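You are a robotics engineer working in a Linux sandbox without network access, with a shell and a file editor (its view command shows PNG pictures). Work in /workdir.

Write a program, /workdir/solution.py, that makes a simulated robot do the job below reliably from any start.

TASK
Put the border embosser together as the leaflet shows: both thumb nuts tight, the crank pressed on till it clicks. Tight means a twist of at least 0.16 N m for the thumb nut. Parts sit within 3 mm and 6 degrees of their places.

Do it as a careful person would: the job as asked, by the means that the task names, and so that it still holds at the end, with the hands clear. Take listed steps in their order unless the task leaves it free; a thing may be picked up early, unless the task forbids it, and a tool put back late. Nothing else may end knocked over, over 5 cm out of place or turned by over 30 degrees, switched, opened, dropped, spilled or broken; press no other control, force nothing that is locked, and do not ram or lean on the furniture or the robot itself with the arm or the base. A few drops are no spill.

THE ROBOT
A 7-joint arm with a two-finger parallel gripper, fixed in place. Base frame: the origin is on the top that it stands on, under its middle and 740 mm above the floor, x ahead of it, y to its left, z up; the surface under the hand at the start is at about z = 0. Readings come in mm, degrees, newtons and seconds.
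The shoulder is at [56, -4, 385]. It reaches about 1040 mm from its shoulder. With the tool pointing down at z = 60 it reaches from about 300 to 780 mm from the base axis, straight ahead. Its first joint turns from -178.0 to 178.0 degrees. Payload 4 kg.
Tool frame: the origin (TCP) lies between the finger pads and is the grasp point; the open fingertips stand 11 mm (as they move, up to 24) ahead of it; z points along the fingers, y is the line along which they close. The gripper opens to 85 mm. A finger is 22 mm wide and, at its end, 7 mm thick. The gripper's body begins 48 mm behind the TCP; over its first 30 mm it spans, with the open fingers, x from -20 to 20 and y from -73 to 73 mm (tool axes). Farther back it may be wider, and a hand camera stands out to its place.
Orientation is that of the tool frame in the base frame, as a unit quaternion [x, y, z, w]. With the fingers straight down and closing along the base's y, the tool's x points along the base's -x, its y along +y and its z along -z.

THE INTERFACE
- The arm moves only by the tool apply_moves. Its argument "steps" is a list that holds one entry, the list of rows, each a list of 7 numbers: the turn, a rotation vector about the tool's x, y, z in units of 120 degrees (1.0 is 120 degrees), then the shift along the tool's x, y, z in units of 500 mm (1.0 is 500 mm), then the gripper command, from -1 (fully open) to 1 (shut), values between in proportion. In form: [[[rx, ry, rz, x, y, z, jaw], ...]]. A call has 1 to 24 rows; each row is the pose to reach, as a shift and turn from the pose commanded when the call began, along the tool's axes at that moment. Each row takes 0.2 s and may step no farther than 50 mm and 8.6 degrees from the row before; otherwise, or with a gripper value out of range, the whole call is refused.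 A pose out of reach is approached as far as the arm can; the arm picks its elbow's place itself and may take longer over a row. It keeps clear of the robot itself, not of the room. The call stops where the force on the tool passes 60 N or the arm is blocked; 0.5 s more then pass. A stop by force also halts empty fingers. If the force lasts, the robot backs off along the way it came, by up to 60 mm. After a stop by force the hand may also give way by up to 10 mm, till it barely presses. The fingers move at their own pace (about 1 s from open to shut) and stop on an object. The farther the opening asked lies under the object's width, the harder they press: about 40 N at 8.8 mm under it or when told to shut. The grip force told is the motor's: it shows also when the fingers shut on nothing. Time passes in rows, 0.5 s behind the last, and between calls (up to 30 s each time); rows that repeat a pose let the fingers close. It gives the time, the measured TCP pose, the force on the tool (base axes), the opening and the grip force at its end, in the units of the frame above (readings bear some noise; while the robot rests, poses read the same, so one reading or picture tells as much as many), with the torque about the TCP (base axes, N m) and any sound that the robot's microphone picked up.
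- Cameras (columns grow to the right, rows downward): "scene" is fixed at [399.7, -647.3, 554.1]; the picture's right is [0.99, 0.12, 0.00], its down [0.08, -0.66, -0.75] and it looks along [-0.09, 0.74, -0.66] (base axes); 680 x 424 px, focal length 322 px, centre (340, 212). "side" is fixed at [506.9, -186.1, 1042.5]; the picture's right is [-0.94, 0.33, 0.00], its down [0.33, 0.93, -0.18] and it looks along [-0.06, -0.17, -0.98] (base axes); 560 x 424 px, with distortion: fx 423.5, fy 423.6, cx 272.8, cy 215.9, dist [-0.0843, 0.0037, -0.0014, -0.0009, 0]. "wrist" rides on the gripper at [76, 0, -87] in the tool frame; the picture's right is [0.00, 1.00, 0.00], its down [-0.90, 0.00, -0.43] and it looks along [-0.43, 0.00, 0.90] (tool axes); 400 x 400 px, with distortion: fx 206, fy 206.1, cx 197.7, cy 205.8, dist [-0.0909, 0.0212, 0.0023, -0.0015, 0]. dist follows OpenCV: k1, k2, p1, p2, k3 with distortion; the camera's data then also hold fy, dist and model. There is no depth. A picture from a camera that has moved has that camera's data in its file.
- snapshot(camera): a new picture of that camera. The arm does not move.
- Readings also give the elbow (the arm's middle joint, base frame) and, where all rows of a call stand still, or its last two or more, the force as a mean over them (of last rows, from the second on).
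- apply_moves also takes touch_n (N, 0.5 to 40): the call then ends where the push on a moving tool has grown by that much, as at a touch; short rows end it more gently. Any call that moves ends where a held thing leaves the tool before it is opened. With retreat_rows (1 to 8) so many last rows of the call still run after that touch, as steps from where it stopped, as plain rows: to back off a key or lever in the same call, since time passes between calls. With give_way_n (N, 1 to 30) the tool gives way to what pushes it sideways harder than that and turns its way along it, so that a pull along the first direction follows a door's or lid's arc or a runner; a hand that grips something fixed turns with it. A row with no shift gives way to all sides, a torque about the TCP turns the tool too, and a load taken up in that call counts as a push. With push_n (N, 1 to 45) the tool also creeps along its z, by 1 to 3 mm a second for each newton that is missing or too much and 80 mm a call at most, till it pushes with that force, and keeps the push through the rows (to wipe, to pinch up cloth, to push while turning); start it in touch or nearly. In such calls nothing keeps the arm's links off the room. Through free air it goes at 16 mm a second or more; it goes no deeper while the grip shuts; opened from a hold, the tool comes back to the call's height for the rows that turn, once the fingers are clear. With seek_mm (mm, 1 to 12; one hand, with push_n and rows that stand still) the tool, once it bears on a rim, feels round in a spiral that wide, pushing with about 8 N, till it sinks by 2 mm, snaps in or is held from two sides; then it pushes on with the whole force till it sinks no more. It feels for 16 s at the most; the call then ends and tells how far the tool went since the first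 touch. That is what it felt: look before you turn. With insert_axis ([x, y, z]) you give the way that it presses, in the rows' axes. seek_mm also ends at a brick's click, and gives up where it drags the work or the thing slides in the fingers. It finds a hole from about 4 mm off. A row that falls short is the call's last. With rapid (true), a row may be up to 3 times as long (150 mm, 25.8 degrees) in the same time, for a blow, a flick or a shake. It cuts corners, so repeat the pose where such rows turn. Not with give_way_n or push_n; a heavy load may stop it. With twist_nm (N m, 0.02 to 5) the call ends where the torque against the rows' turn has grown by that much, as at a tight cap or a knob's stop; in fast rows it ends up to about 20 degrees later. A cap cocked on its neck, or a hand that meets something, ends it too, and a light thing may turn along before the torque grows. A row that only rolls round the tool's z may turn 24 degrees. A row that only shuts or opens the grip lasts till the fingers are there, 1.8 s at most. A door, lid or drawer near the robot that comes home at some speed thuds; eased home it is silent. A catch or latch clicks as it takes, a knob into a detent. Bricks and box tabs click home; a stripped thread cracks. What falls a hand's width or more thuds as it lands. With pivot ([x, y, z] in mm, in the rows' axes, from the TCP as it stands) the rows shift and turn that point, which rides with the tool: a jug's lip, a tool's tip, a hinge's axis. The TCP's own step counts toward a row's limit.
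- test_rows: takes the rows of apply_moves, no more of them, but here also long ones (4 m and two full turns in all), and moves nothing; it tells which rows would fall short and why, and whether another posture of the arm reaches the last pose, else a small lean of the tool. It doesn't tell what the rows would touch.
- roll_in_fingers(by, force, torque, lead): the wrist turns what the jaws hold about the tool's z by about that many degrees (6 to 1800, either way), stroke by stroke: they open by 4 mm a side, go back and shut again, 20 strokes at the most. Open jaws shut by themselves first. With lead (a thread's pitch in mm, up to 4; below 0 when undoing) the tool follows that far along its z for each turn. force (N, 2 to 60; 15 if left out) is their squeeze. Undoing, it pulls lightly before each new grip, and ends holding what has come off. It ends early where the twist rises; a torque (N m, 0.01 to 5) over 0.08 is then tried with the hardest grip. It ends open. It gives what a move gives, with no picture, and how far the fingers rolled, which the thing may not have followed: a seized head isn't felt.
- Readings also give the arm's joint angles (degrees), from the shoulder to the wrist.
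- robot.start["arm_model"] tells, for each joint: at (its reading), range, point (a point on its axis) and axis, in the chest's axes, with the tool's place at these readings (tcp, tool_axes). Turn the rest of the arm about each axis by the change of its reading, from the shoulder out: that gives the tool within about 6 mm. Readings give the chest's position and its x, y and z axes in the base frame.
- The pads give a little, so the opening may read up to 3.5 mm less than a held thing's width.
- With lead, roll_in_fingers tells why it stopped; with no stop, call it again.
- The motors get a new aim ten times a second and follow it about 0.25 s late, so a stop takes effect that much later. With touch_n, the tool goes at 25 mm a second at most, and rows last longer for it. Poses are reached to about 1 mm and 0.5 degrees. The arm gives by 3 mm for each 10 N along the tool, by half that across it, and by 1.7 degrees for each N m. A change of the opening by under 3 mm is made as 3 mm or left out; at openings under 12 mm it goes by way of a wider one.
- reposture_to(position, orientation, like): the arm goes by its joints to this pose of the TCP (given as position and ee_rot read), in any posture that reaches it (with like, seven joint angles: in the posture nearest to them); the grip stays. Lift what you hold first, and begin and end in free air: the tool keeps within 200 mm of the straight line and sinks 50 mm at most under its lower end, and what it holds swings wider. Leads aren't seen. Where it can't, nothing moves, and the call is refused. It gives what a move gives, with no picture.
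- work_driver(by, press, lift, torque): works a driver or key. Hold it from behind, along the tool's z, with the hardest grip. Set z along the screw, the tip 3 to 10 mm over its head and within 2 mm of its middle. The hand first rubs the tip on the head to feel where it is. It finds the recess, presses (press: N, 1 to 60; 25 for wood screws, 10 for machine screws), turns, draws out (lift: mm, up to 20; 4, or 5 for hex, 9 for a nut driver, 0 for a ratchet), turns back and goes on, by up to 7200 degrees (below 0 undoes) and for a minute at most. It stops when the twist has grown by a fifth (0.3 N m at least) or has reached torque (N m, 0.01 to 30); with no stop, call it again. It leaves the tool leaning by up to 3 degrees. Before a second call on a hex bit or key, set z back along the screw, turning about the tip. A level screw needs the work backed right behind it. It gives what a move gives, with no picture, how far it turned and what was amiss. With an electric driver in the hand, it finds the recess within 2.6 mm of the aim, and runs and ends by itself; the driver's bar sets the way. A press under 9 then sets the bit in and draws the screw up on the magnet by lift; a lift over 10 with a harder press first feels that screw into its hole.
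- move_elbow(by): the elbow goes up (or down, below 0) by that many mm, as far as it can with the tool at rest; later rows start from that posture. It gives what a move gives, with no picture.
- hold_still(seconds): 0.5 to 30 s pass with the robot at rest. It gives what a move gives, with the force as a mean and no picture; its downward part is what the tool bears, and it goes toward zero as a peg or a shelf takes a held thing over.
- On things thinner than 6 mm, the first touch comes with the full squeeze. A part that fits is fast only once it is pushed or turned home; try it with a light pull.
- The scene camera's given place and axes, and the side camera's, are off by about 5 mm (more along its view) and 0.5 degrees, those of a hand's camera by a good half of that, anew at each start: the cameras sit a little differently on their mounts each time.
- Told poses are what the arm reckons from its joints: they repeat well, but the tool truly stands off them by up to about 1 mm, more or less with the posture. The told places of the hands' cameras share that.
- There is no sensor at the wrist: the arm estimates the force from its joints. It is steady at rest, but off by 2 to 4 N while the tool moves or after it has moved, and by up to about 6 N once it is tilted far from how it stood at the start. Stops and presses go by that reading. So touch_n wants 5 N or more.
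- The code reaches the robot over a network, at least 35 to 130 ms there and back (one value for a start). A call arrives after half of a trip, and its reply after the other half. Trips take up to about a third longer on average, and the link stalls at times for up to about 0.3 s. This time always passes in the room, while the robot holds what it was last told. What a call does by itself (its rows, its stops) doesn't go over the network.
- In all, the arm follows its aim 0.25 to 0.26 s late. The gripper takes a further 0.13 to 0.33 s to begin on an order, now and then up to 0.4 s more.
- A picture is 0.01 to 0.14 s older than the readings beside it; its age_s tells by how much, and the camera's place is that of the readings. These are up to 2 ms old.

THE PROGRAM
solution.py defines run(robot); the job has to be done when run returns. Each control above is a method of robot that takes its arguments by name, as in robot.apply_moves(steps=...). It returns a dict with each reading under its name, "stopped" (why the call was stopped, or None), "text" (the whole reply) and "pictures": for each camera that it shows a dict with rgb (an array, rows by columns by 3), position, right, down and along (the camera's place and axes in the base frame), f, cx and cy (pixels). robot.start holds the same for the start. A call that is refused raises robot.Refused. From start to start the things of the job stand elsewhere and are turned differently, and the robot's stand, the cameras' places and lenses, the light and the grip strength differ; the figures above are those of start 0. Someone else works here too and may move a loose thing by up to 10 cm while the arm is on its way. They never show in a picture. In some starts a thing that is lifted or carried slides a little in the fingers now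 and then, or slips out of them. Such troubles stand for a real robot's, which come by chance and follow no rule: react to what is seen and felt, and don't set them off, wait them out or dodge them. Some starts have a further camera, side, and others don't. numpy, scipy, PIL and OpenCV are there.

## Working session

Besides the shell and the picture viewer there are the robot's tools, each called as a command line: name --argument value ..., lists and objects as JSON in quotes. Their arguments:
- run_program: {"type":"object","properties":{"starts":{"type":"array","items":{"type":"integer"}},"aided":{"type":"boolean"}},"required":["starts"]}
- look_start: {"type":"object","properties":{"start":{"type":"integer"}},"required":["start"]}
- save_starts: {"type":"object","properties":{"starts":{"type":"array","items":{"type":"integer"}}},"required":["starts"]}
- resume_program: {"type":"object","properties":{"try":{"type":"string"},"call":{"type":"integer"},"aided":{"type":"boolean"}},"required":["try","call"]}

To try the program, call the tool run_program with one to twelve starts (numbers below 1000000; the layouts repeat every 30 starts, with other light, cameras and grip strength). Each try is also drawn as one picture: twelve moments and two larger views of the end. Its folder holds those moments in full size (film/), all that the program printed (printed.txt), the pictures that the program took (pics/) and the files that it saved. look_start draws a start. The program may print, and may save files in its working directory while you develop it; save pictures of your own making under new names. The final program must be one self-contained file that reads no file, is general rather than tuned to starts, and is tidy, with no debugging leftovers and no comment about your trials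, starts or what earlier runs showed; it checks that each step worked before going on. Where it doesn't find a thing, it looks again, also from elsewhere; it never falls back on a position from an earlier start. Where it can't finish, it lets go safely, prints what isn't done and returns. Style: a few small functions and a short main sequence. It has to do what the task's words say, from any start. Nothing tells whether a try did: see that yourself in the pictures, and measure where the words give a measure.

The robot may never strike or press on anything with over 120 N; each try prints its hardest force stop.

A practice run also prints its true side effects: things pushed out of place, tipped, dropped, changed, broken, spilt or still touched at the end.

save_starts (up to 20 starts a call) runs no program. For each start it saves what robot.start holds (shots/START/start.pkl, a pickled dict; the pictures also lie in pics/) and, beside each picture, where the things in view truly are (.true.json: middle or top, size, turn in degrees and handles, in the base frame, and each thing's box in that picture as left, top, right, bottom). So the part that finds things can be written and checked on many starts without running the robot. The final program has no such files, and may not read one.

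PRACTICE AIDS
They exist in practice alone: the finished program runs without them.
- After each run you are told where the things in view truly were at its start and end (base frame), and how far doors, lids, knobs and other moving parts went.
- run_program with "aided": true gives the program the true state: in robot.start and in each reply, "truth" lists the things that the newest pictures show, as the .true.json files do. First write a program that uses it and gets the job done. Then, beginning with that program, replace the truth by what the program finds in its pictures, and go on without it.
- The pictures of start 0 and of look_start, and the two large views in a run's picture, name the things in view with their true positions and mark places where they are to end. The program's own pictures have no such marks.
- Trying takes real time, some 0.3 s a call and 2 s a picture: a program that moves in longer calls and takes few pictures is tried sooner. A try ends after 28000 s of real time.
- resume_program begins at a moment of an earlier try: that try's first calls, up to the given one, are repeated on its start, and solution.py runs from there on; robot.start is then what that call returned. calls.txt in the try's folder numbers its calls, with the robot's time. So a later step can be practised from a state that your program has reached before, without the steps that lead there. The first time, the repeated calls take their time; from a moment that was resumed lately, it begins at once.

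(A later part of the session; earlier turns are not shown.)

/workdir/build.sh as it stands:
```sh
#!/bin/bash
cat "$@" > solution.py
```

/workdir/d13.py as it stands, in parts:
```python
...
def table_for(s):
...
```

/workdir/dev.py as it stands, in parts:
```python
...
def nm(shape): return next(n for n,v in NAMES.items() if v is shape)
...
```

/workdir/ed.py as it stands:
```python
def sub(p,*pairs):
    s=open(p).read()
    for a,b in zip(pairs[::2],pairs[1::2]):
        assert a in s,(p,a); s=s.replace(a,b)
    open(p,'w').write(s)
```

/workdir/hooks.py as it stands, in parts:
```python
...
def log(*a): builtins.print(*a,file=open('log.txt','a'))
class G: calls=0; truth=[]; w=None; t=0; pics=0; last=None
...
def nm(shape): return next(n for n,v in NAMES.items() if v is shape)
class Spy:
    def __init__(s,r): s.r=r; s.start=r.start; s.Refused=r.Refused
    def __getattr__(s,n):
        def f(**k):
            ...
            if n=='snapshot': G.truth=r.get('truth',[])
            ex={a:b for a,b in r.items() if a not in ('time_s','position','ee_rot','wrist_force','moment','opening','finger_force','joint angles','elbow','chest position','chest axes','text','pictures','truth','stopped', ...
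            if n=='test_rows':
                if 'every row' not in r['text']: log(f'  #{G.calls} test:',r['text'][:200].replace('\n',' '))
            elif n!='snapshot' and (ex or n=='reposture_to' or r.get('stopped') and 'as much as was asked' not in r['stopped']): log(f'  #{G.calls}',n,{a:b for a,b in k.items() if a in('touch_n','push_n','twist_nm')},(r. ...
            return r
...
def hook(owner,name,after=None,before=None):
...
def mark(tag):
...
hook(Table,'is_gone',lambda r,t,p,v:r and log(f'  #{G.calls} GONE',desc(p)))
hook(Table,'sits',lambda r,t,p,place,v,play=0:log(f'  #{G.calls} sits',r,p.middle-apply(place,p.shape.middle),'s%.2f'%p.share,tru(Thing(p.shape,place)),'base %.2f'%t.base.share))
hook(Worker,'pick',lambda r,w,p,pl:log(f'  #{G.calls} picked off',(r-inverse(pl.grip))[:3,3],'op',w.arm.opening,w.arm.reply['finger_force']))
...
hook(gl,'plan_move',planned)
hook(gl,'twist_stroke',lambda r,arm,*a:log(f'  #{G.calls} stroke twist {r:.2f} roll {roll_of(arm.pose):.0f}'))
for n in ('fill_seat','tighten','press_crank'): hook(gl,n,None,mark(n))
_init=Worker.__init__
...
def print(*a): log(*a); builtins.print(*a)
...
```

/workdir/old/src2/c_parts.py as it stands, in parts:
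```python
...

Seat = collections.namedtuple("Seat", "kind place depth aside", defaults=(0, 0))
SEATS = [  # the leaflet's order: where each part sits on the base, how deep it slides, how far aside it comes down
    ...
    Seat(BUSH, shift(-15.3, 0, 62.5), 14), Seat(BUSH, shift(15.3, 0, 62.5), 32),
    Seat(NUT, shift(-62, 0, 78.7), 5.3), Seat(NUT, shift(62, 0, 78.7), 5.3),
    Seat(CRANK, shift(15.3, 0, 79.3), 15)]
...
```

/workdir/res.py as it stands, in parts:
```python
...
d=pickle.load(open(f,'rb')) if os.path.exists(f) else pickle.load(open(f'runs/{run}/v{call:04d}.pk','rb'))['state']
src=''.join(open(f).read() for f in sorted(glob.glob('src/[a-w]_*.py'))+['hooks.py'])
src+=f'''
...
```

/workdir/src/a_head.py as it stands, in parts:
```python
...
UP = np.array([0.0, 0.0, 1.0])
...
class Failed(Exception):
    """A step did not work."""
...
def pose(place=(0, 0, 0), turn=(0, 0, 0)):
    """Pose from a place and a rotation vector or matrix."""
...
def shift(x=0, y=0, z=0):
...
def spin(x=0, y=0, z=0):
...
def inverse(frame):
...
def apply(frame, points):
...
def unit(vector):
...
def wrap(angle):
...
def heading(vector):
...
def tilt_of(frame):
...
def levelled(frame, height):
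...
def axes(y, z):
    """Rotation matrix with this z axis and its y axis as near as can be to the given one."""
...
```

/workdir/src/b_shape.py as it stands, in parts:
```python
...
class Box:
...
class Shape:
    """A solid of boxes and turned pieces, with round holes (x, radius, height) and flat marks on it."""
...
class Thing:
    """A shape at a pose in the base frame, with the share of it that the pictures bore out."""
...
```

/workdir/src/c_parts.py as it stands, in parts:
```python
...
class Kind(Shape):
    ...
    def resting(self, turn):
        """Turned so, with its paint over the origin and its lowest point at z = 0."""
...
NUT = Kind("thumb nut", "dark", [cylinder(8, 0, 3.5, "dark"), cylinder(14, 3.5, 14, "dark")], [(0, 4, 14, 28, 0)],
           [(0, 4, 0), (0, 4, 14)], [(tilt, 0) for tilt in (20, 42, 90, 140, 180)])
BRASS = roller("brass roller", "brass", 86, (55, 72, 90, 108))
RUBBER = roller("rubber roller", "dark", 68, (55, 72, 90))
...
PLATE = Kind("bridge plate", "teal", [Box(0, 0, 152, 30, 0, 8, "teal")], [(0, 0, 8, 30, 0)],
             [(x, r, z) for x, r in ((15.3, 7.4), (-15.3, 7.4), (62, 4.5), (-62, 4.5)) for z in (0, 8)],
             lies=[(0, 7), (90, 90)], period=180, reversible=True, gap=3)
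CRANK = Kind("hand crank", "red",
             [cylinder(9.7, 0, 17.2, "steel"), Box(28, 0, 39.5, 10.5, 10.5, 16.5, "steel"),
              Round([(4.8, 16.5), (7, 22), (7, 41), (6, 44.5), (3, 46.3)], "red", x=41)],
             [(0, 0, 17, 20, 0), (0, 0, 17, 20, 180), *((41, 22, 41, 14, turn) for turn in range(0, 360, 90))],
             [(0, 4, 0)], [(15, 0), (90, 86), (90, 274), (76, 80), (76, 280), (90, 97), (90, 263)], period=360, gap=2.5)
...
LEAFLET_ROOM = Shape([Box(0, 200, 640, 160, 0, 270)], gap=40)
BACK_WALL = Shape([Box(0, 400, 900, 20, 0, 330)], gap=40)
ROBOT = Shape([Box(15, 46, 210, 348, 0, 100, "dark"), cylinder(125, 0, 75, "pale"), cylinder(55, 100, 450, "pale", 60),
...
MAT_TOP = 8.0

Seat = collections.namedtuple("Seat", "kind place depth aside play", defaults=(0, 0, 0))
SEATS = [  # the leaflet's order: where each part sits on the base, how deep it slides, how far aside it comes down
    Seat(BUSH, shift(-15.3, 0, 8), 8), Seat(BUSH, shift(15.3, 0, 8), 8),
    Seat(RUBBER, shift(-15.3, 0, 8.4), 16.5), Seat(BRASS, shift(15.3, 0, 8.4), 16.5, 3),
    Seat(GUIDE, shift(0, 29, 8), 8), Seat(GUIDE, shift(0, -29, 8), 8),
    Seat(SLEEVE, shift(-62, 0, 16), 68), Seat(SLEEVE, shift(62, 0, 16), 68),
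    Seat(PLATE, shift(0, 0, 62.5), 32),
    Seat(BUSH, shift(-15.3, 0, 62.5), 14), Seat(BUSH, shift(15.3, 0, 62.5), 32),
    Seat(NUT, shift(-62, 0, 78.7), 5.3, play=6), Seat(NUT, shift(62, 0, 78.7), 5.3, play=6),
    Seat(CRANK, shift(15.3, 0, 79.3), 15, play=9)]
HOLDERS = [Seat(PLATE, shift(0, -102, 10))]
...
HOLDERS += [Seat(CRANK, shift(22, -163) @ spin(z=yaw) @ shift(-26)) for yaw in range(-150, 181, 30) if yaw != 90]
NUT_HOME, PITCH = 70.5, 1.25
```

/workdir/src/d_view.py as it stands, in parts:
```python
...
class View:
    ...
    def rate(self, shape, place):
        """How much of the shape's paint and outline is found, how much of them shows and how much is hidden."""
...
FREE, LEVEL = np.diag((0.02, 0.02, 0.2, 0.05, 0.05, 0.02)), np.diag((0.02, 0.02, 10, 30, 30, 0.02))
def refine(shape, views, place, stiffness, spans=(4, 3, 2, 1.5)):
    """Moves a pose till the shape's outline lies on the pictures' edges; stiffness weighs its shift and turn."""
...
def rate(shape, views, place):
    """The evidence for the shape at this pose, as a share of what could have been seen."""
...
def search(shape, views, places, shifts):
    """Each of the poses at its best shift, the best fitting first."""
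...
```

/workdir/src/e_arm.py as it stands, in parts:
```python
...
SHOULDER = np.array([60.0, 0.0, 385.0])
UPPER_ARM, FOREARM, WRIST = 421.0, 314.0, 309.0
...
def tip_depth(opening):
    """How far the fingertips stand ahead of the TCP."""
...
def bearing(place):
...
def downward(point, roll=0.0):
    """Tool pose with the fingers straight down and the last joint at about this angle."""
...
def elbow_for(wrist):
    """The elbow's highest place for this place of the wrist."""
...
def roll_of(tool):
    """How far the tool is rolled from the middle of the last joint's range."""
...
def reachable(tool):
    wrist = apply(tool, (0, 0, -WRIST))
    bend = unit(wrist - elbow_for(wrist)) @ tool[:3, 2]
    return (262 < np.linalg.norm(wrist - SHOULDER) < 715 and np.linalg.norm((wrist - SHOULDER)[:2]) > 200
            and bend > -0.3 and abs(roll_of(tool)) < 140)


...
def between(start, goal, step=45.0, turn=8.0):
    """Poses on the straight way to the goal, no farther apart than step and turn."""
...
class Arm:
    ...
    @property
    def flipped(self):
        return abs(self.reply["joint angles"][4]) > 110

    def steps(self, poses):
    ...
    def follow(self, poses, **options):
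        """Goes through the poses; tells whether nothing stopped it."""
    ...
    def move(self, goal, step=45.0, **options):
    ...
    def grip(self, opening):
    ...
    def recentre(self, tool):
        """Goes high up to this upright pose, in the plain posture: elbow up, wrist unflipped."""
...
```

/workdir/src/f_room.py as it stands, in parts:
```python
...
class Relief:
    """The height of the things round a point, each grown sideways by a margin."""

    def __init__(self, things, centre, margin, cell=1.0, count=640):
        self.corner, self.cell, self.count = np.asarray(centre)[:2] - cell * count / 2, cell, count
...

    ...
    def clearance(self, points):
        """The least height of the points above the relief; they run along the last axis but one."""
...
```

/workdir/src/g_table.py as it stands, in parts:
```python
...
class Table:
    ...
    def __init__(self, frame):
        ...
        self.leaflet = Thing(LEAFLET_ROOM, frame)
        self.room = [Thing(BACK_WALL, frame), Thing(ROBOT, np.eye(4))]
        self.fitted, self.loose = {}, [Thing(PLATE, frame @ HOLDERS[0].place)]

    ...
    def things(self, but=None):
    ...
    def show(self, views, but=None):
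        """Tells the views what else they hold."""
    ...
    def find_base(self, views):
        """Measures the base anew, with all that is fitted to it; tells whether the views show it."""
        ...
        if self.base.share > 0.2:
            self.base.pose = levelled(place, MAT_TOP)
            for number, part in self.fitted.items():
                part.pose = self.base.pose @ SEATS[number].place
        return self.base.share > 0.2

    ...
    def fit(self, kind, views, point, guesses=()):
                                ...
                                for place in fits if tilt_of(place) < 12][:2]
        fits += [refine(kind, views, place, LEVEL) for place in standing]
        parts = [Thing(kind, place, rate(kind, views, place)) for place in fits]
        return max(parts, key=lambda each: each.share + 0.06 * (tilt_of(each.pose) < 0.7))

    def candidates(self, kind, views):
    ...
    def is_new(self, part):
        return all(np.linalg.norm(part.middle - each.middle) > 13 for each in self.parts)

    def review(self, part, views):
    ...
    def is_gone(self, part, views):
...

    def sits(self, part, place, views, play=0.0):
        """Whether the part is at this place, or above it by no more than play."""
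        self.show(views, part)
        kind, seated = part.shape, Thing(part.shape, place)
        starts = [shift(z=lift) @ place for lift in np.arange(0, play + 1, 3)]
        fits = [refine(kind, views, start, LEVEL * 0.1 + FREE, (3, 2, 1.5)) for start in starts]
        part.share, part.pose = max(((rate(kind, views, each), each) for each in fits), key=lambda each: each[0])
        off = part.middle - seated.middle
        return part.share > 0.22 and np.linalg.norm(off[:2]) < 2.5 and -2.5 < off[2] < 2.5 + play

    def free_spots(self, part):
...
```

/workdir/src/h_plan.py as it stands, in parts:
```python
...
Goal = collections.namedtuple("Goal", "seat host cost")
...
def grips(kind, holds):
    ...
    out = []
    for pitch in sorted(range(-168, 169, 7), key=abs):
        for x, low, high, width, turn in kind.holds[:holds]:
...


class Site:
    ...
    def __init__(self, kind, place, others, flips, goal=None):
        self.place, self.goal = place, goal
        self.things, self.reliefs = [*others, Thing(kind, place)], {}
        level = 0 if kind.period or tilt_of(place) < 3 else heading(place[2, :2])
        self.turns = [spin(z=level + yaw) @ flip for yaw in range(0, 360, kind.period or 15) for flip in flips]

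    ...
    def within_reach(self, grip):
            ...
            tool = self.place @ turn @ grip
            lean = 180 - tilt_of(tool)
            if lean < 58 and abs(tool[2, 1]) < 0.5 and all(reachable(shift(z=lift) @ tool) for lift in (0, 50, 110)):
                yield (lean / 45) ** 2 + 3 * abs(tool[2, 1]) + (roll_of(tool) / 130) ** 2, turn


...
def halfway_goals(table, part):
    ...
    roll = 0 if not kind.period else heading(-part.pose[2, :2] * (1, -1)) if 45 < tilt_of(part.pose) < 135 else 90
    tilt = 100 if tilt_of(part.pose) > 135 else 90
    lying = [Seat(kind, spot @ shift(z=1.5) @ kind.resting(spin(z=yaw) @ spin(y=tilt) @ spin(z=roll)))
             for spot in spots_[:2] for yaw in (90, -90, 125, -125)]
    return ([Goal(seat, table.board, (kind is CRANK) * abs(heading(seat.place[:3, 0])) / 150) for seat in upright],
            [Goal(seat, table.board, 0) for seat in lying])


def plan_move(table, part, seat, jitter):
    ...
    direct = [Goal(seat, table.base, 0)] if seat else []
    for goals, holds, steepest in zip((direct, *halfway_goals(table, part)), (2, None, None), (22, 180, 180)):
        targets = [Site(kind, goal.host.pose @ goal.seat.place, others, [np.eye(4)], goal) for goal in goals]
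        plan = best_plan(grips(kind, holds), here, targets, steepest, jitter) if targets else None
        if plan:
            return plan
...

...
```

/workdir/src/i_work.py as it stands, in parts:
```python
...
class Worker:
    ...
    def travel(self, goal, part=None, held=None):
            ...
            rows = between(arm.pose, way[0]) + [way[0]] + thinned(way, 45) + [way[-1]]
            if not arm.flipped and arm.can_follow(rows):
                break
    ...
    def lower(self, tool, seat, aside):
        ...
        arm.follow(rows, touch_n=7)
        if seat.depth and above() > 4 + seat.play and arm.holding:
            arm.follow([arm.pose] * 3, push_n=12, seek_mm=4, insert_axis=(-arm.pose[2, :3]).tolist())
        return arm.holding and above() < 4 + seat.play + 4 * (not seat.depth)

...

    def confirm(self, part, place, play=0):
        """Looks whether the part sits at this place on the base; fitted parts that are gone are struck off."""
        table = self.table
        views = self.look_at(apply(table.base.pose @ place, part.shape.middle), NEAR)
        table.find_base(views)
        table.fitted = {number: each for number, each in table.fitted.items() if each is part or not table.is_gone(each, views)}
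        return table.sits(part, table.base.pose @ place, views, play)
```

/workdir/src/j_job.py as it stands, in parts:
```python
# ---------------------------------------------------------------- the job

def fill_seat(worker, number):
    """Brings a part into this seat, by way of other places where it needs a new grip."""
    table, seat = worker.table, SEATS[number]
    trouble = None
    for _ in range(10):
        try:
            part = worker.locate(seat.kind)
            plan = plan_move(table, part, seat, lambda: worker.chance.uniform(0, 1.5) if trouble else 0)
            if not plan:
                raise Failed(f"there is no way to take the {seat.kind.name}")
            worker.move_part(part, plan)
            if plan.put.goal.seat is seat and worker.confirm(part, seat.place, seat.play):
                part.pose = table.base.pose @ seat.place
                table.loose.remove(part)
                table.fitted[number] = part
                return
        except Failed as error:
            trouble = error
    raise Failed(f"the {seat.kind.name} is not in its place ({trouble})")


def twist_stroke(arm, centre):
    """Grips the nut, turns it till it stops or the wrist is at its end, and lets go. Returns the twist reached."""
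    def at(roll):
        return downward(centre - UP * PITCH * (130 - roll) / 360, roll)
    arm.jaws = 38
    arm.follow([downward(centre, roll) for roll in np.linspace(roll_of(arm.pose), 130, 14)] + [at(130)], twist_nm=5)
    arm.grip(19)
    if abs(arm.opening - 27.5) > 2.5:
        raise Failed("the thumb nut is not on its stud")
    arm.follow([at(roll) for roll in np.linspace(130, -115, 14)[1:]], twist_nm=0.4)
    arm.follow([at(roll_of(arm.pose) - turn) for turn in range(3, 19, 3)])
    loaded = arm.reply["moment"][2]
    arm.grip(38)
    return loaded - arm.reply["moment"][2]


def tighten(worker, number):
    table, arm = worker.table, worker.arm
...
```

```bash
cd /workdir && python3 - <<'E'
from ed import sub
sub('src/e_arm.py','''    wrist = apply(tool, (0, 0, -WRIST))
    bend = unit(wrist - elbow_for(wrist)) @ tool[:3, 2]
    return (262 < np.linalg.norm(wrist - SHOULDER) < 715 and np.linalg.norm((wrist - SHOULDER)[:2]) > 200
            and bend > -0.3 and abs(roll_of(tool)) < 140)
''','''    """Whether the arm takes this pose with its elbow up; a wrist bent mostly sideways would swing the elbow out."""
    wrist = apply(tool, (0, 0, -WRIST))
    span = wrist - SHOULDER
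    under, aside, along = tool[:3, 2] @ axes(np.cross(UP, span), wrist - elbow_for(wrist))
    return (262 < np.linalg.norm(span) < 715 and np.linalg.norm(span[:2]) > 200 and abs(roll_of(tool)) < 140
            and along > -0.3 and under > -0.35 and abs(aside) < max(0.3, 1.3 * under))
''','''    def flipped(self):
        return abs(self.reply["joint angles"][4]) > 110
''','''    def twisted(self):
        """Whether the elbow has swung out or the wrist has flipped."""
        joints = self.reply["joint angles"]
        return abs(joints[2]) > 45 or abs(joints[4]) > 110
''')
sub('src/c_parts.py','BACK_WALL = Shape([Box(0, 400, 900, 20, 0, 330)], gap=40)','WALL_TOPS = Shape([Box(0, 400, 900, 20, 325, 330), Box(670, 100, 20, 700, 595, 600)], gap=40)',
'"kind place depth aside play", defaults=(0, 0, 0))','"kind place depth aside", defaults=(0, 0))',
'5.3, play=6), Seat(NUT, shift(62, 0, 78.7), 5.3, play=6)','5.3), Seat(NUT, shift(62, 0, 78.7), 5.3)',
'shift(15.3, 0, 79.3), 15, play=9)','shift(15.3, 0, 82.9), 11.5)',
'NUT_HOME, PITCH = 70.5, 1.25','NUT_RUN, PITCH, CRANK_RUN = 8.2, 1.25, 3.6  # a nut is screwed, and the crank pressed, so far down from its seat')
sub('src/g_table.py','BACK_WALL','WALL_TOPS',
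'''            self.base.pose = levelled(place, MAT_TOP)
            for number, part in self.fitted.items():
                part.pose = self.base.pose @ SEATS[number].place
''','''            change = levelled(place, MAT_TOP) @ inverse(self.base.pose)
            for each in (self.base, *self.fitted.values()):
                each.pose = change @ each.pose
''','''        fits += [refine(kind, views, place, LEVEL) for place in standing]
        parts = [Thing(kind, place, rate(kind, views, place)) for place in fits]
        return max(parts, key=lambda each: each.share + 0.06 * (tilt_of(each.pose) < 0.7))
''','''        bonuses = [0] * len(fits) + [0.06] * len(standing)
        fits += [refine(kind, views, place, LEVEL) for place in standing]
        shares = np.array([rate(kind, views, place) for place in fits])
        best = np.argmax(shares + bonuses)
        return Thing(kind, fits[best], shares[best])
''','''        return all(np.linalg.norm(part.middle - each.middle) > 13 for each in self.parts)
''','''        """Whether the part is clear of the base and the known parts."""
        return ((abs(apply(inverse(self.base.pose), part.middle)) > (82, 46, 13.5)).any()
                and all(np.linalg.norm(part.middle - each.middle) > 13 for each in self.parts))
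''','''    def sits(self, part, place, views, play=0.0):
        """Whether the part is at this place, or above it by no more than play."""
        self.show(views, part)
        kind, seated = part.shape, Thing(part.shape, place)
        starts = [shift(z=lift) @ place for lift in np.arange(0, play + 1, 3)]
        fits = [refine(kind, views, start, LEVEL * 0.1 + FREE, (3, 2, 1.5)) for start in starts]
        part.share, part.pose = max(((rate(kind, views, each), each) for each in fits), key=lambda each: each[0])
        off = part.middle - seated.middle
        return part.share > 0.22 and np.linalg.norm(off[:2]) < 2.5 and -2.5 < off[2] < 2.5 + play
''','''    def sits(self, part, place, views):
        """Whether the part is at this place, and not a little above it."""
        self.show(views, part)
        kind = part.shape
        fits = [refine(kind, views, shift(z=lift) @ place, LEVEL * 0.1 + FREE, (3, 2, 1.5)) for lift in (0, 3.5)]
        part.share, part.pose = max(((rate(kind, views, each), each) for each in fits), key=lambda each: each[0])
        off = part.middle - apply(place, kind.middle)
        return part.share > 0.18 and np.linalg.norm(off[:2]) < 2.5 and abs(off[2]) < 2.2
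''')
sub('src/f_room.py','count=640','count=800')
sub('src/h_plan.py','''        self.things, self.reliefs = [*others, Thing(kind, place)], {}
''','''        self.things, self.reliefs = [*others, Thing(kind, place)], {}
        self.wide = Relief(others, place[:3, 3], 64, 8, 150)
''','''            lean = 180 - tilt_of(tool)
            if lean < 58 and abs(tool[2, 1]) < 0.5 and all(reachable(shift(z=lift) @ tool) for lift in (0, 50, 110)):
                yield (lean / 45) ** 2 + 3 * abs(tool[2, 1]) + (roll_of(tool) / 130) ** 2, turn
''','''            lean, wrist = 180 - tilt_of(tool), apply(tool, (0, 0, -WRIST))
            if (lean < 72 and abs(tool[2, 1]) < 0.5 and all(reachable(shift(z=lift) @ tool) for lift in (0, 50, 110))
                    and self.wide.clearance(np.linspace(wrist, elbow_for(wrist), 9)[:6]) > 55):
                yield (lean / 45) ** 2 + 3 * abs(tool[2, 1]) + (roll_of(tool) / 130) ** 2, turn
''')
sub('src/i_work.py','arm.flipped','arm.twisted','''        if seat.depth and above() > 4 + seat.play and arm.holding:''','''        allowed = min(4.5, 0.6 * seat.depth) or 8
        if seat.depth and above() > allowed and arm.holding:''','above() < 4 + seat.play + 4 * (not seat.depth)','above() < allowed',
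'''    def confirm(self, part, place, play=0):
        """Looks whether the part sits at this place on the base; fitted parts that are gone are struck off."""
        table = self.table
        views = self.look_at(apply(table.base.pose @ place, part.shape.middle), NEAR)
        table.find_base(views)
        table.fitted = {number: each for number, each in table.fitted.items() if each is part or not table.is_gone(each, views)}
        return table.sits(part, table.base.pose @ place, views, play)
''','''    def confirm(self, part, place):
        """Looks whether the part sits at this place on the base; till the plate is on, parts may also get lost."""
        table = self.table
        views = self.look_at(apply(table.base.pose @ place, part.shape.middle), NEAR)
        table.find_base(views)
        if all(each.shape is not PLATE for each in (part, *table.fitted.values())):
            table.fitted = {number: each for number, each in table.fitted.items() if not table.is_gone(each, views)}
        if table.sits(part, table.base.pose @ place, views):
            part.pose = table.base.pose @ place
            return True
        return False

    def stand_back(self):
        self.let_go(self.arm.opening)
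        self.arm.recentre(self.table.park)
''')
open('src/j_job.py','w').write('''# ---------------------------------------------------------------- the job

def fill_seat(worker, number):
    """Brings a part into this seat, by way of other places where it needs a new grip; returns the part."""
    table, seat = worker.table, SEATS[number]
    trouble = None
    for _ in range(12):
        try:
            part = worker.locate(seat.kind)
            plan = plan_move(table, part, seat, lambda: worker.chance.uniform(0, 1.5) if trouble else 0)
            if not plan:
                raise Failed(f"there is no way to take the {seat.kind.name}")
            worker.move_part(part, plan)
            if plan.put.goal.seat is seat and worker.confirm(part, seat.place):
                table.loose.remove(part)
                table.fitted[number] = part
                return part
        except Failed as error:
            trouble = error
    raise Failed(f"the {seat.kind.name} is not in its place ({trouble})")


def twist_stroke(arm, centre):
    """Grips the nut hard, turns it till it stops or the wrist is at its end, and lets go.

    Returns the twist felt, plus 0.2 N m if the stroke was stopped by it.
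    """
    def at(roll):
        return downward(centre - UP * PITCH * (130 - roll) / 360, roll)
    arm.jaws = 38
    arm.follow([downward(centre, roll) for roll in np.linspace(roll_of(arm.pose), 130, 14)] + [at(130)])
    arm.grip(19)
    if abs(arm.opening - 27.5) > 2.5:
        raise Failed("a thumb nut is not on its stud")
    free = arm.follow([at(roll) for roll in np.linspace(130, -115, 14)[1:]], twist_nm=0.4)
    arm.follow([at(roll_of(arm.pose) - turn) for turn in range(3, 19, 3)])
    loaded = arm.reply["moment"][2]
    arm.grip(38)
    return loaded - arm.reply["moment"][2] + 0.2 * (not free)


def tighten(worker, nut, seat):
    """Screws the nut down till the pads slip on it, at about 0.3 N m."""
    arm, home = worker.arm, shift(z=-NUT_RUN) @ seat.place
    for _ in range(3):
        centre = apply(worker.table.base.pose @ home, (0, 0, 4.5 + tip_depth(28)))
        worker.travel(downward(centre))
        arm.jaws, twists = 38, []
        if arm.move(downward(centre), 10, touch_n=8):
            while len(twists) < 18 and sum(twists[-4:]) < 1.0:
                twists.append(twist_stroke(arm, centre))
        worker.let_go(38)
        if worker.confirm(nut, home) and sum(twists[-4:]) > 0.6:
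            return
    raise Failed("a thumb nut is not tight")


def press_crank(worker, crank, seat):
    """Presses on the hub with shut fingers till the crank clicks."""
    arm, home, clicked = worker.arm, shift(z=-CRANK_RUN) @ seat.place, False
    for push in (35, 42, 45):
        tool = downward(apply(worker.table.base.pose @ home, (0, 0, 17.2 + tip_depth(0))))
        arm.grip(0)
        worker.travel(tool)
        arm.follow([shift(z=arm.pose[2, 3] - tool[2, 3]) @ tool] + between(shift(z=20) @ tool, tool, 4), touch_n=8)
        arm.follow([arm.pose] * 12, push_n=push)
        clicked = clicked or "click" in arm.reply["text"]
        worker.let_go(0)
        if worker.confirm(crank, home) and clicked:
            return
    raise Failed("the crank has not clicked home")


def assemble(worker):
    """Fills the seats in the leaflet's order, going back to any that has lost its part."""
    for _ in range(len(SEATS) + 6):
        number = min(set(range(len(SEATS))) - set(worker.table.fitted))
        part = fill_seat(worker, number)
        if part.shape is NUT:
            tighten(worker, part, SEATS[number])
        if part.shape is CRANK:
            return press_crank(worker, part, SEATS[number])
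    raise Failed("the parts do not stay in their places")


def run(robot):
    worker = Worker(robot)
    try:
        worker.get_ready()
        assemble(worker)
    except (Failed, robot.Refused) as error:
        print("The embosser is not finished:", error)
    if worker.table:
        worker.stand_back()
''')
sub('hooks.py',"'mean force') and","'mean force','stops so far') and 'hardest press' not in a and",
"lambda r,t,p,place,v,play=0:","lambda r,t,p,place,v:",
"for n in ('fill_seat','tighten','press_crank'): hook(gl,n,None,mark(n))","hook(gl,'fill_seat',None,mark('fill_seat'))\nfor n in ('tighten','press_crank'): hook(gl,n,None,lambda w,p,s,n=n:mark(n)(w))",
"hook(gl,'twist_stroke',lambda r,arm,*a:log(f'  #{G.calls} stroke twist {r:.2f} roll {roll_of(arm.pose):.0f}'))","hook(gl,'twist_stroke',lambda r,arm,*a:builtins.print(f' {r:.2f}',end='',file=open('log.txt','a')))",
"r.get('stopped') and 'as much as was asked' not in r['stopped'])","r.get('stopped') and 'as much as was asked' not in r['stopped'] and 'torque grew' not in r['stopped'])",
"            if n=='test_rows':","            if 'elbow' in r and abs(side(r))>110: log(f'  #{G.calls} ELBOW {side(r):.0f}',r['joint angles'])\n            if n=='test_rows':",
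"class Spy:","""def side(r):
    w=apply(pose(r['position'],Rotation.from_quat(r['ee_rot']).as_matrix()),(0,0,-WRIST)); return (r['elbow']-SHOULDER)@np.cross(UP,unit((w-SHOULDER)*(1,1,0)))
class Spy:""")
E
cat d13.py
```

```text
from dev import *
import json
def table_for(s):
    T={}
    for f in glob.glob(f'shots/{s}/pics/*.true.json'):
        for t in json.load(open(f))['things']: T[t['name'],tuple(t['centre'])]=t
    T=list(T.values()); pl=[t for t in T if 'plate' in t['name']][0]
    B=pose([*pl['centre'][:2],8],[0,0,pl['yaw']])@shift(y=102); W=Table(B); W.leaflet=Thing(LEAFLET,B@shift(0,170,-8)@spin(x=63.2))
    for t in T:
        if 'leaflet' in t['name']: W.leaflet.pose=pose((*t['centre'][:2],0),(0,0,t['yaw']))@shift(y=-96)@spin(x=63.2)
        k=kind_of(t)
        if k:
            K=SH[k]; R=spin(z=t['yaw'])@(spin(x=t['tilt'])@spin(z=4) if k in('crank',) else spin(y=t['tilt']))
            P=shift(*t['centre'])@R@shift(*-K.middle)
            if t['tilt']==0: P[2,3]=t['foot_top_z'][0]
            W.loose.append(Thing(K,P))
    return W
for s in map(int,sys.argv[1:] if __name__=='__main__' else []):
    W=table_for(s); o=f'== {s}'; t0=time.time()
    for seat in SEATS:
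        part=min((p for p in W.loose if p.shape is seat.kind),key=lambda p:tilt_of(p.pose)); o+=f' | {seat.kind.name.split()[-1][:5]} t{tilt_of(part.pose):.0f}:'
        for k in range(4):
            pl=plan_move(W,part,seat,lambda:0)
            if not pl: o+=' NONE'; break
            g=pl.put.goal; tp=part.pose@pl.pick.turn@pl.grip; part.pose=g.host.pose@g.seat.place
            if tilt_of(part.pose)>45: part.pose=nudged(seat.kind,part.pose,np.r_[0,0,-1.5-2*(tilt_of(part.pose)>95),unit(np.cross(UP,part.pose[:3,2]))*(90-tilt_of(part.pose))])
            tip=apply(pl.grip,(0,0,tip_depth(pl.width)))
            o+=f" {'D' if g.host is W.base else 'U' if tilt_of(part.pose)<1 else 'L'}{180-tilt_of(pl.grip):.0f}"+(f"/{180-tilt_of(tp):.0f}" if abs(tilt_of(tp)-tilt_of(pl.grip))>1 else '')+f" z{tip[2]:.0f}"+(f" g{pl.pick.gap}" if pl.pick.gap<7 else '')+(f" G{pl.put.gap}" if pl.put.gap<7 else '')
            if g.host is W.base: break
        part.pose=W.base.pose@seat.place@shift(z=-8.2*(seat.kind is NUT)); W.loose.remove(part); W.fitted.append(part)
    o='|'.join(x for x in o.split('|') if '=' in x or 'U' in x or 'L' in x or 'NONE' in x)
    print(o,'%.0fs'%(time.time()-t0),flush=True)
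```

```bash
cd /workdir && sed -i 's/W.fitted.append(part)/W.fitted[len(W.fitted)]=part/' d13.py && export OMP_NUM_THREADS=1 && (python3 d13.py $(seq 0 2 29) > l0 2>&1 & python3 d13.py $(seq 1 2 29) > l1 2>&1; wait); cat l0 l1 | sort -k2 -n | cut -c1-220
```

```text
== 0 | crank t90: U42/48 z24 D0 z2 12s
== 1 | crank t90: L63/27 z31 U42/48 z26 D0 z2 g4.5 15s
== 2 | guide t0: U14 z18 D0 z28 | crank t91: L84/8 z32 L77/14 z32 L77/14 z32 L77/14 z32 15s
== 3 | crank t90: L77/14 z32 L77/14 z32 L77/14 z32 L77/14 z32 12s
== 4 | crank t90: L84/7 z32 U49/41 z30 D0 z2 10s
== 5 | crank t91: U56/35 z32 D0 z2 7s
== 6 | bush t59: U42/20 z12 D0 z10 | crank t90: U42/48 z24 D0 z2 10s
== 7 | crank t90: L77/14 z32 L77/14 z32 L77/14 z32 L77/14 z32 13s
== 8 | guide t0: U14 z18 D0 z28 | bush t180: NONE | crank t90: L91/4 z34 U28/62 z24 D0 z2 13s
== 9 | crank t90: U56/34 z30 D0 z2 9s
== 10 | guide t0: U14 z18 D0 z28 | bush t180: L126/54 z6 L77/13 z12 L77/13 z12 L77/13 z12 | crank t75: U28/47 z28 D0 z2 g4.5 23s
== 11 | rolle t90: U56/34 z32 D0 z28 | guide t90: U56/34 z19 D0 z28 | crank t90: L105/16 z34 U35/55 z26 D0 z2 12s
== 12 | rolle t73: L84/18 z30 g4.5 U35/55 z32 D0 z28 | crank t90: U56/34 z28 g4.5 D0 z2 13s
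== 13 | guide t0: U14 z18 D0 z28 | bush t90: L84/16 z12 L77/13 z12 L77/13 z12 L77/13 z12 | crank t91: L84/8 z34 L77/14 z32 L77/14 z32 L77/14 z32 23s
== 14 | crank t90: L70/20 z32 U35/55 z24 D0 z2 g4.5 10s
== 15 | rolle t80: U56/24 z30 g4.5 D0 z28 | guide t0: U14 z18 D0 z28 | crank t90: L70/20 z32 g4.5 L77/14 z32 L77/14 z32 L77/14 z32 16s
== 16 | bush t59: U42/20 z12 D0 z10 | crank t90: U56/34 z30 D0 z2 10s
== 17 | bush t59: U42/20 z12 D0 z10 | nut t38: NONE | crank t90: L91/4 z34 U35/55 z26 D0 z2 12s
== 18 | rolle t0: NONE | guide t0: U14 z18 D0 z28 | crank t90: L70/20 z32 U49/41 z30 D0 z2 23s
== 19 | crank t90: L84/7 z34 L77/14 z32 L77/14 z32 L77/14 z32 13s
== 20 | guide t0: U14 z18 D0 z28 | crank t90: L77/14 z32 L77/14 z32 L77/14 z32 L77/14 z32 14s
== 21 | rolle t83: L77/6 z36 U49/41 z34 D0 z28 | guide t0: U14 z18 D0 z28 | crank t90: L70/20 z32 U49/41 z30 D0 z2 16s
== 22 | crank t90: L70/20 z32 U49/41 z30 D0 z2 9s
== 23 | bush t65: U49/20 z12 D0 z10 | crank t90: U49/41 z30 D0 z2 11s
== 24 | guide t0: U14 z18 D0 z28 | crank t85: U63/22 z36 D21 z6 g4.5 10s
== 25 | guide t0: U14 z18 D0 z28 | crank t90: L84/7 z32 g4.5 L77/14 z32 L77/14 z32 L77/14 z32 15s
== 26 | guide t0: U14 z18 D0 z28 | crank t90: L84/7 z32 L77/14 z32 L77/14 z32 L77/14 z32 14s
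== 27 | guide t0: U7 z17 D0 z28 | crank t90: L77/14 z32 L77/14 z32 L77/14 z32 L77/14 z32 14s
== 28 | bush t180: NONE | crank t90: U56/34 z28 g4.5 D0 z2 11s
== 29 | bush t59: U21/39 z6 D0 z10 | crank t90: L77/14 z32 L77/14 z32 L77/14 z32 L77/14 z32 15s
```

```bash
cd /workdir && cat > d20.py <<'E'
from d13 import *
s=int(sys.argv[1]); W=table_for(s); part=[p for p in W.loose if p.shape is CRANK][0]; W.loose=[part]
for k,seat in enumerate(SEATS[:-1]): W.fitted[k]=Thing(seat.kind,W.base.pose@seat.place)
for it in range(2):
    others=W.things(part); here=Site(CRANK,part.pose,others,CRANK.flips); up,ly=halfway_goals(W,part)
    print('at',apply(inverse(W.base.pose),part.middle),'axis az',wrap(heading(part.pose[:3,2])-bearing(part.pose)),'r',np.linalg.norm((part.middle-SHOULDER)[:2]),'knob z',apply(part.pose,(41,0,30))[2])
    T=[Site(CRANK,g.host.pose@g.seat.place,others,[np.eye(4)],g) for g in up]
    for pitch,w,tools,costs in grips(CRANK,None):
        if 20<abs(pitch)<72 and w==14 and len(tools):
            p=np.array([x.cost for x in here.stances(w,tools)])<99; r=len(list(here.within_reach(tools[len(tools)//2])))
            if r: q=np.array([[x.cost for x in t.stances(w,tools)] for t in T])<99; print(pitch,'reach',r,'picks',p.sum(),'putreach',sum(len(list(t.within_reach(tools[len(tools)//2]))) for t in T),'puts',q.any(0).sum(),'both',(p&q.any(0)).sum())
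    pl=plan_move(W,part,SEATS[-1],lambda:0); g=pl.put.goal; part.pose=shift(z=-1.5)@g.host.pose@g.seat.place
E
python3 d20.py 3
```

```text
at [ 162. -146.    9.] axis az 127.31460410164607 r 471.89511546529064 knob z 18.53000414545782
at [ 183.87 -137.94   11.01] axis az -131.35455038120745 r 455.4988405877014 knob z 20.54192296820125
-70 reach 1 picks 33 putreach 1 puts 0 both 0
70 reach 1 picks 33 putreach 0 puts 0 both 0
```

```bash
cd /workdir && python3 - <<'E'
from ed import sub
sub('src/h_plan.py','''    tilt = 100 if tilt_of(part.pose) > 135 else 90
    lying = [Seat(kind, spot @ shift(z=1.5) @ kind.resting(spin(z=yaw) @ spin(y=tilt) @ spin(z=roll)))
             for spot in spots_[:2] for yaw in (90, -90, 125, -125)]
    return ([Goal(seat, table.board, (kind is CRANK) * abs(heading(seat.place[:3, 0])) / 150) for seat in upright],
            [Goal(seat, table.board, 0) for seat in lying])
''','''    lying = [[Goal(Seat(kind, spot @ shift(z=1.5) @ kind.resting(spin(z=yaw) @ spin(y=tilt) @ spin(z=roll))), table.board, 0)
              for spot in spots_[:2] for yaw in (80, -80, 55, -55)]
             for tilt in ((100, 180) if tilt_of(part.pose) > 135 else (90,))]
    return [Goal(seat, table.board, (kind is CRANK) * abs(heading(seat.place[:3, 0])) / 150) for seat in upright], *lying
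''','''    for goals, holds, steepest in zip((direct, *halfway_goals(table, part)), (2, None, None), (22, 180, 180)):
        targets = [Site(kind, goal.host.pose @ goal.seat.place, others, [np.eye(4)], goal) for goal in goals]
        plan = best_plan(grips(kind, holds), here, targets, steepest, jitter) if targets else None
''','''    for goals in (direct, *halfway_goals(table, part)):
        holds, steepest = (2, 22) if goals is direct else (None, 180)
        targets = [Site(kind, goal.host.pose @ goal.seat.place, others, [np.eye(4)], goal) for goal in goals]
        plan = best_plan(grips(kind, holds), here, targets, steepest, jitter) if targets else None
''','range(-168, 169, 7)','range(-175, 176, 7)')
E
export OMP_NUM_THREADS=1 && (python3 d13.py $(seq 0 2 29) > l0 2>&1 & python3 d13.py $(seq 1 2 29) > l1 2>&1; wait); cat l0 l1 | sort -k2 -n | sed 's/guide t0: U14 z18 D0 z28/g/; s/ D0 z[0-9]*//g' | cut -c1-220
```

```text
== 0 | crank t90: U42/48 z24 13s
== 1 | crank t90: L63/27 z31 U42/48 z26 15s
== 2 | g | crank t91: L84/8 z32 U35/55 z26 12s
== 3 | crank t90: L77/14 z32 U35/55 z26 10s
== 4 | crank t90: L84/7 z32 U42/48 z26 9s
== 5 | crank t91: U56/35 z32 8s
== 6 | bush t59: U42/20 z12 | crank t90: U42/48 z24 10s
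== 7 | crank t90: L77/14 z32 U35/55 z26 10s
== 8 | g | bush t180: L168/12 z12 L175/5 z12 L175/5 z12 L175/5 z12 | crank t90: L91/4 z32 U49/41 z30 56s
== 9 | crank t90: U56/34 z30 8s
== 10 | g | bush t180: L126/54 z6 U42/48 z10 | crank t75: U28/47 z28 g4.5 23s
== 11 | rolle t90: U56/34 z32 | guide t90: U56/34 z19 | crank t90: L105/16 z34 U42/48 z26 11s
== 12 | rolle t73: L84/18 z30 g4.5 U49/41 z34 | crank t90: U56/34 z28 g4.5 13s
== 13 | g | bush t90: L84/16 z12 U49/41 z10 | crank t91: L84/8 z34 U35/55 z26 16s
== 14 | crank t90: L70/20 z32 U42/48 z26 9s
== 15 | rolle t80: U56/24 z30 g4.5 | g | crank t90: L70/20 z32 g4.5 U49/41 z30 11s
== 16 | bush t59: U42/20 z12 | crank t90: U56/34 z30 12s
== 17 | bush t59: U42/20 z12 | nut t38: NONE | crank t90: L91/4 z34 U42/48 z26 11s
== 18 | rolle t0: NONE | g | crank t90: L70/20 z32 U49/41 z30 21s
== 19 | crank t90: L84/7 z34 U42/48 z26 g4.5 9s
== 20 | g | crank t90: L77/14 z32 U35/55 z26 11s
== 21 | rolle t83: L77/20 z28 U42/48 z32 | g | crank t90: L70/20 z32 U49/41 z30 13s
== 22 | crank t90: L70/20 z32 U49/41 z30 9s
== 23 | bush t65: U49/20 z12 | crank t90: U49/41 z30 10s
== 24 | g | crank t85: U63/22 z36 D21 z6 g4.5 10s
== 25 | g | crank t90: L84/7 z32 g4.5 U35/55 z26 13s
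== 26 | g | crank t90: L84/7 z32 U35/55 z26 10s
== 27 | guide t0: U7 z17 | crank t90: L77/14 z32 U42/48 z26 g4.5 11s
== 28 | bush t180: L168/12 z12 L175/5 z12 L175/5 z12 L175/5 z12 | crank t90: U56/34 z28 g4.5 54s
== 29 | bush t59: U21/39 z6 | crank t90: L77/14 z32 U35/55 z26 12s
```

```bash
cd /workdir && python3 - <<'E'
from ed import sub
sub('d13.py',"            if tilt_of(part.pose)>45: part.pose=","            if tilt_of(part.pose)>170: part.pose=shift(z=-1.5)@part.pose\n            elif tilt_of(part.pose)>45: part.pose=")
E
cat > d21.py <<'E'
from d13 import *
W=table_for(18)
for part in W.loose:
  if part.shape in (BRASS,RUBBER):
    here=Site(part.shape,part.pose,W.things(part),part.shape.flips); print(nm(part.shape),apply(inverse(W.base.pose),part.middle),np.linalg.norm((part.middle-SHOULDER)[:2]),(inverse(W.base.pose)@W.leaflet.pose)[:3,3],heading((inverse(W.base.pose)@W.leaflet.pose)[:3,0]))
    for pitch,w,tools,costs in grips(part.shape,None)[:17]:
        t=tools[len(tools)//2]; print(pitch,sum(all(reachable(shift(z=l)@part.pose@u@t) for l in (0,50,110)) for u in here.turns),len(list(here.within_reach(t))),(np.array([x.cost for x in here.stances(w,tools)])<99).sum(),end=' | ')
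E
(python3 d13.py 8 28 > l0 2>&1 & python3 d21.py; wait; cat l0)
```

```text
BRASS [-222.  239.   35.] 587.0689908349784 [  0. 170.  -8.] 0.0
0 18 18 0 | -7 19 19 0 | 7 18 18 0 | -14 19 19 0 | 14 18 18 0 | -21 20 14 0 | 21 18 12 0 | -28 11 6 0 | 28 13 7 0 | -35 6 3 0 | 35 7 4 0 | -42 5 3 0 | 42 6 3 0 | -49 3 1 0 | 49 3 1 0 | -56 2 1 0 | 56 2 1 0 | RUBBER [49. 89. 34.] 346.03034549010295 [  0. 170.  -8.] 0.0
0 19 19 166 | -7 19 19 176 | 7 18 18 176 | -14 19 19 165 | 14 17 17 165 | -21 11 11 162 | 21 5 5 162 | -28 12 12 151 | 28 2 2 148 | -35 11 10 133 | 35 3 2 133 | -42 12 10 133 | 42 2 1 45 | -49 13 10 115 | 49 2 1 9 | -56 13 10 72 | 56 0 0 0 | == 8 | guide t0: U14 z18 D0 z28 | bush t180: L168/12 z12 L126/54 z6 U42/48 z10 D0 z10 | crank t90: L91/4 z32 U49/41 z30 D0 z2 38s
== 28 | bush t180: L168/12 z12 L126/54 z6 U35/55 z8 D0 z10 | crank t90: U56/34 z28 g4.5 D0 z2 23s
```

```bash
cd /workdir && ./build.sh src/[a-w]_*.py hooks.py && cat > lg.py <<'E'
# condensed view of run logs: only what is unusual
import sys,re,numpy as np
for run in sys.argv[1:]:
    print('=====',run); seat=''
    for l in open(run+'/log.txt'):
        l=l.rstrip(); vec=lambda pat:np.array(re.search(pat+r' ?\[([^\]]*)\]',l)[1].split(),float)
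        if '== fill_seat' in l: seat='S'+l.split()[-1]; continue
        if '== stock' in l or '== tighten' in l or '== press' in l or l.startswith('  base'): continue
        err=np.abs(vec('err')).max() if '[err' in l else 0
        if 'stock:' in l: l='  stock: '+' '.join(x for x in l.split('MISSING')[0][9:].split(';') if not re.search(r' t0 s0\.[3-9]',x))+' MISSING'+l.split('MISSING')[1].split('leaflet')[0]
        elif ' review ' in l:
            T=re.search(r'\] t(\d+)\]',l); t=re.search(r'\] t(\d+) s(\S+)',l)
            if 'REJ' not in l and err<1.6 and (not T or abs(int(T[1])-int(t[1]))<6) and float(t[2])>0.26: continue
        elif 'plan seat' in l and 'gaps 7/7' in l or 'plan seat' in l and float(l.split()[3])<5: continue
        elif 'picked off' in l and np.abs(vec('off')).max()<1.6: continue
        elif 'held change' in l and err<1.6 and np.abs(vec('change')).max()<2: continue
        elif 'lower True' in l and np.abs(vec('True')).max()<2.5: continue
        elif 'sits True' in l and err<1.6 and float(re.search(r' s(\S+)',l.split(']',1)[1])[1])>0.25: continue
        l=re.sub(r' +',' ',l).replace('[ ','[')
        print(seat,l[:int(230)]); seat=''
E
```

```text
(no output)
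```

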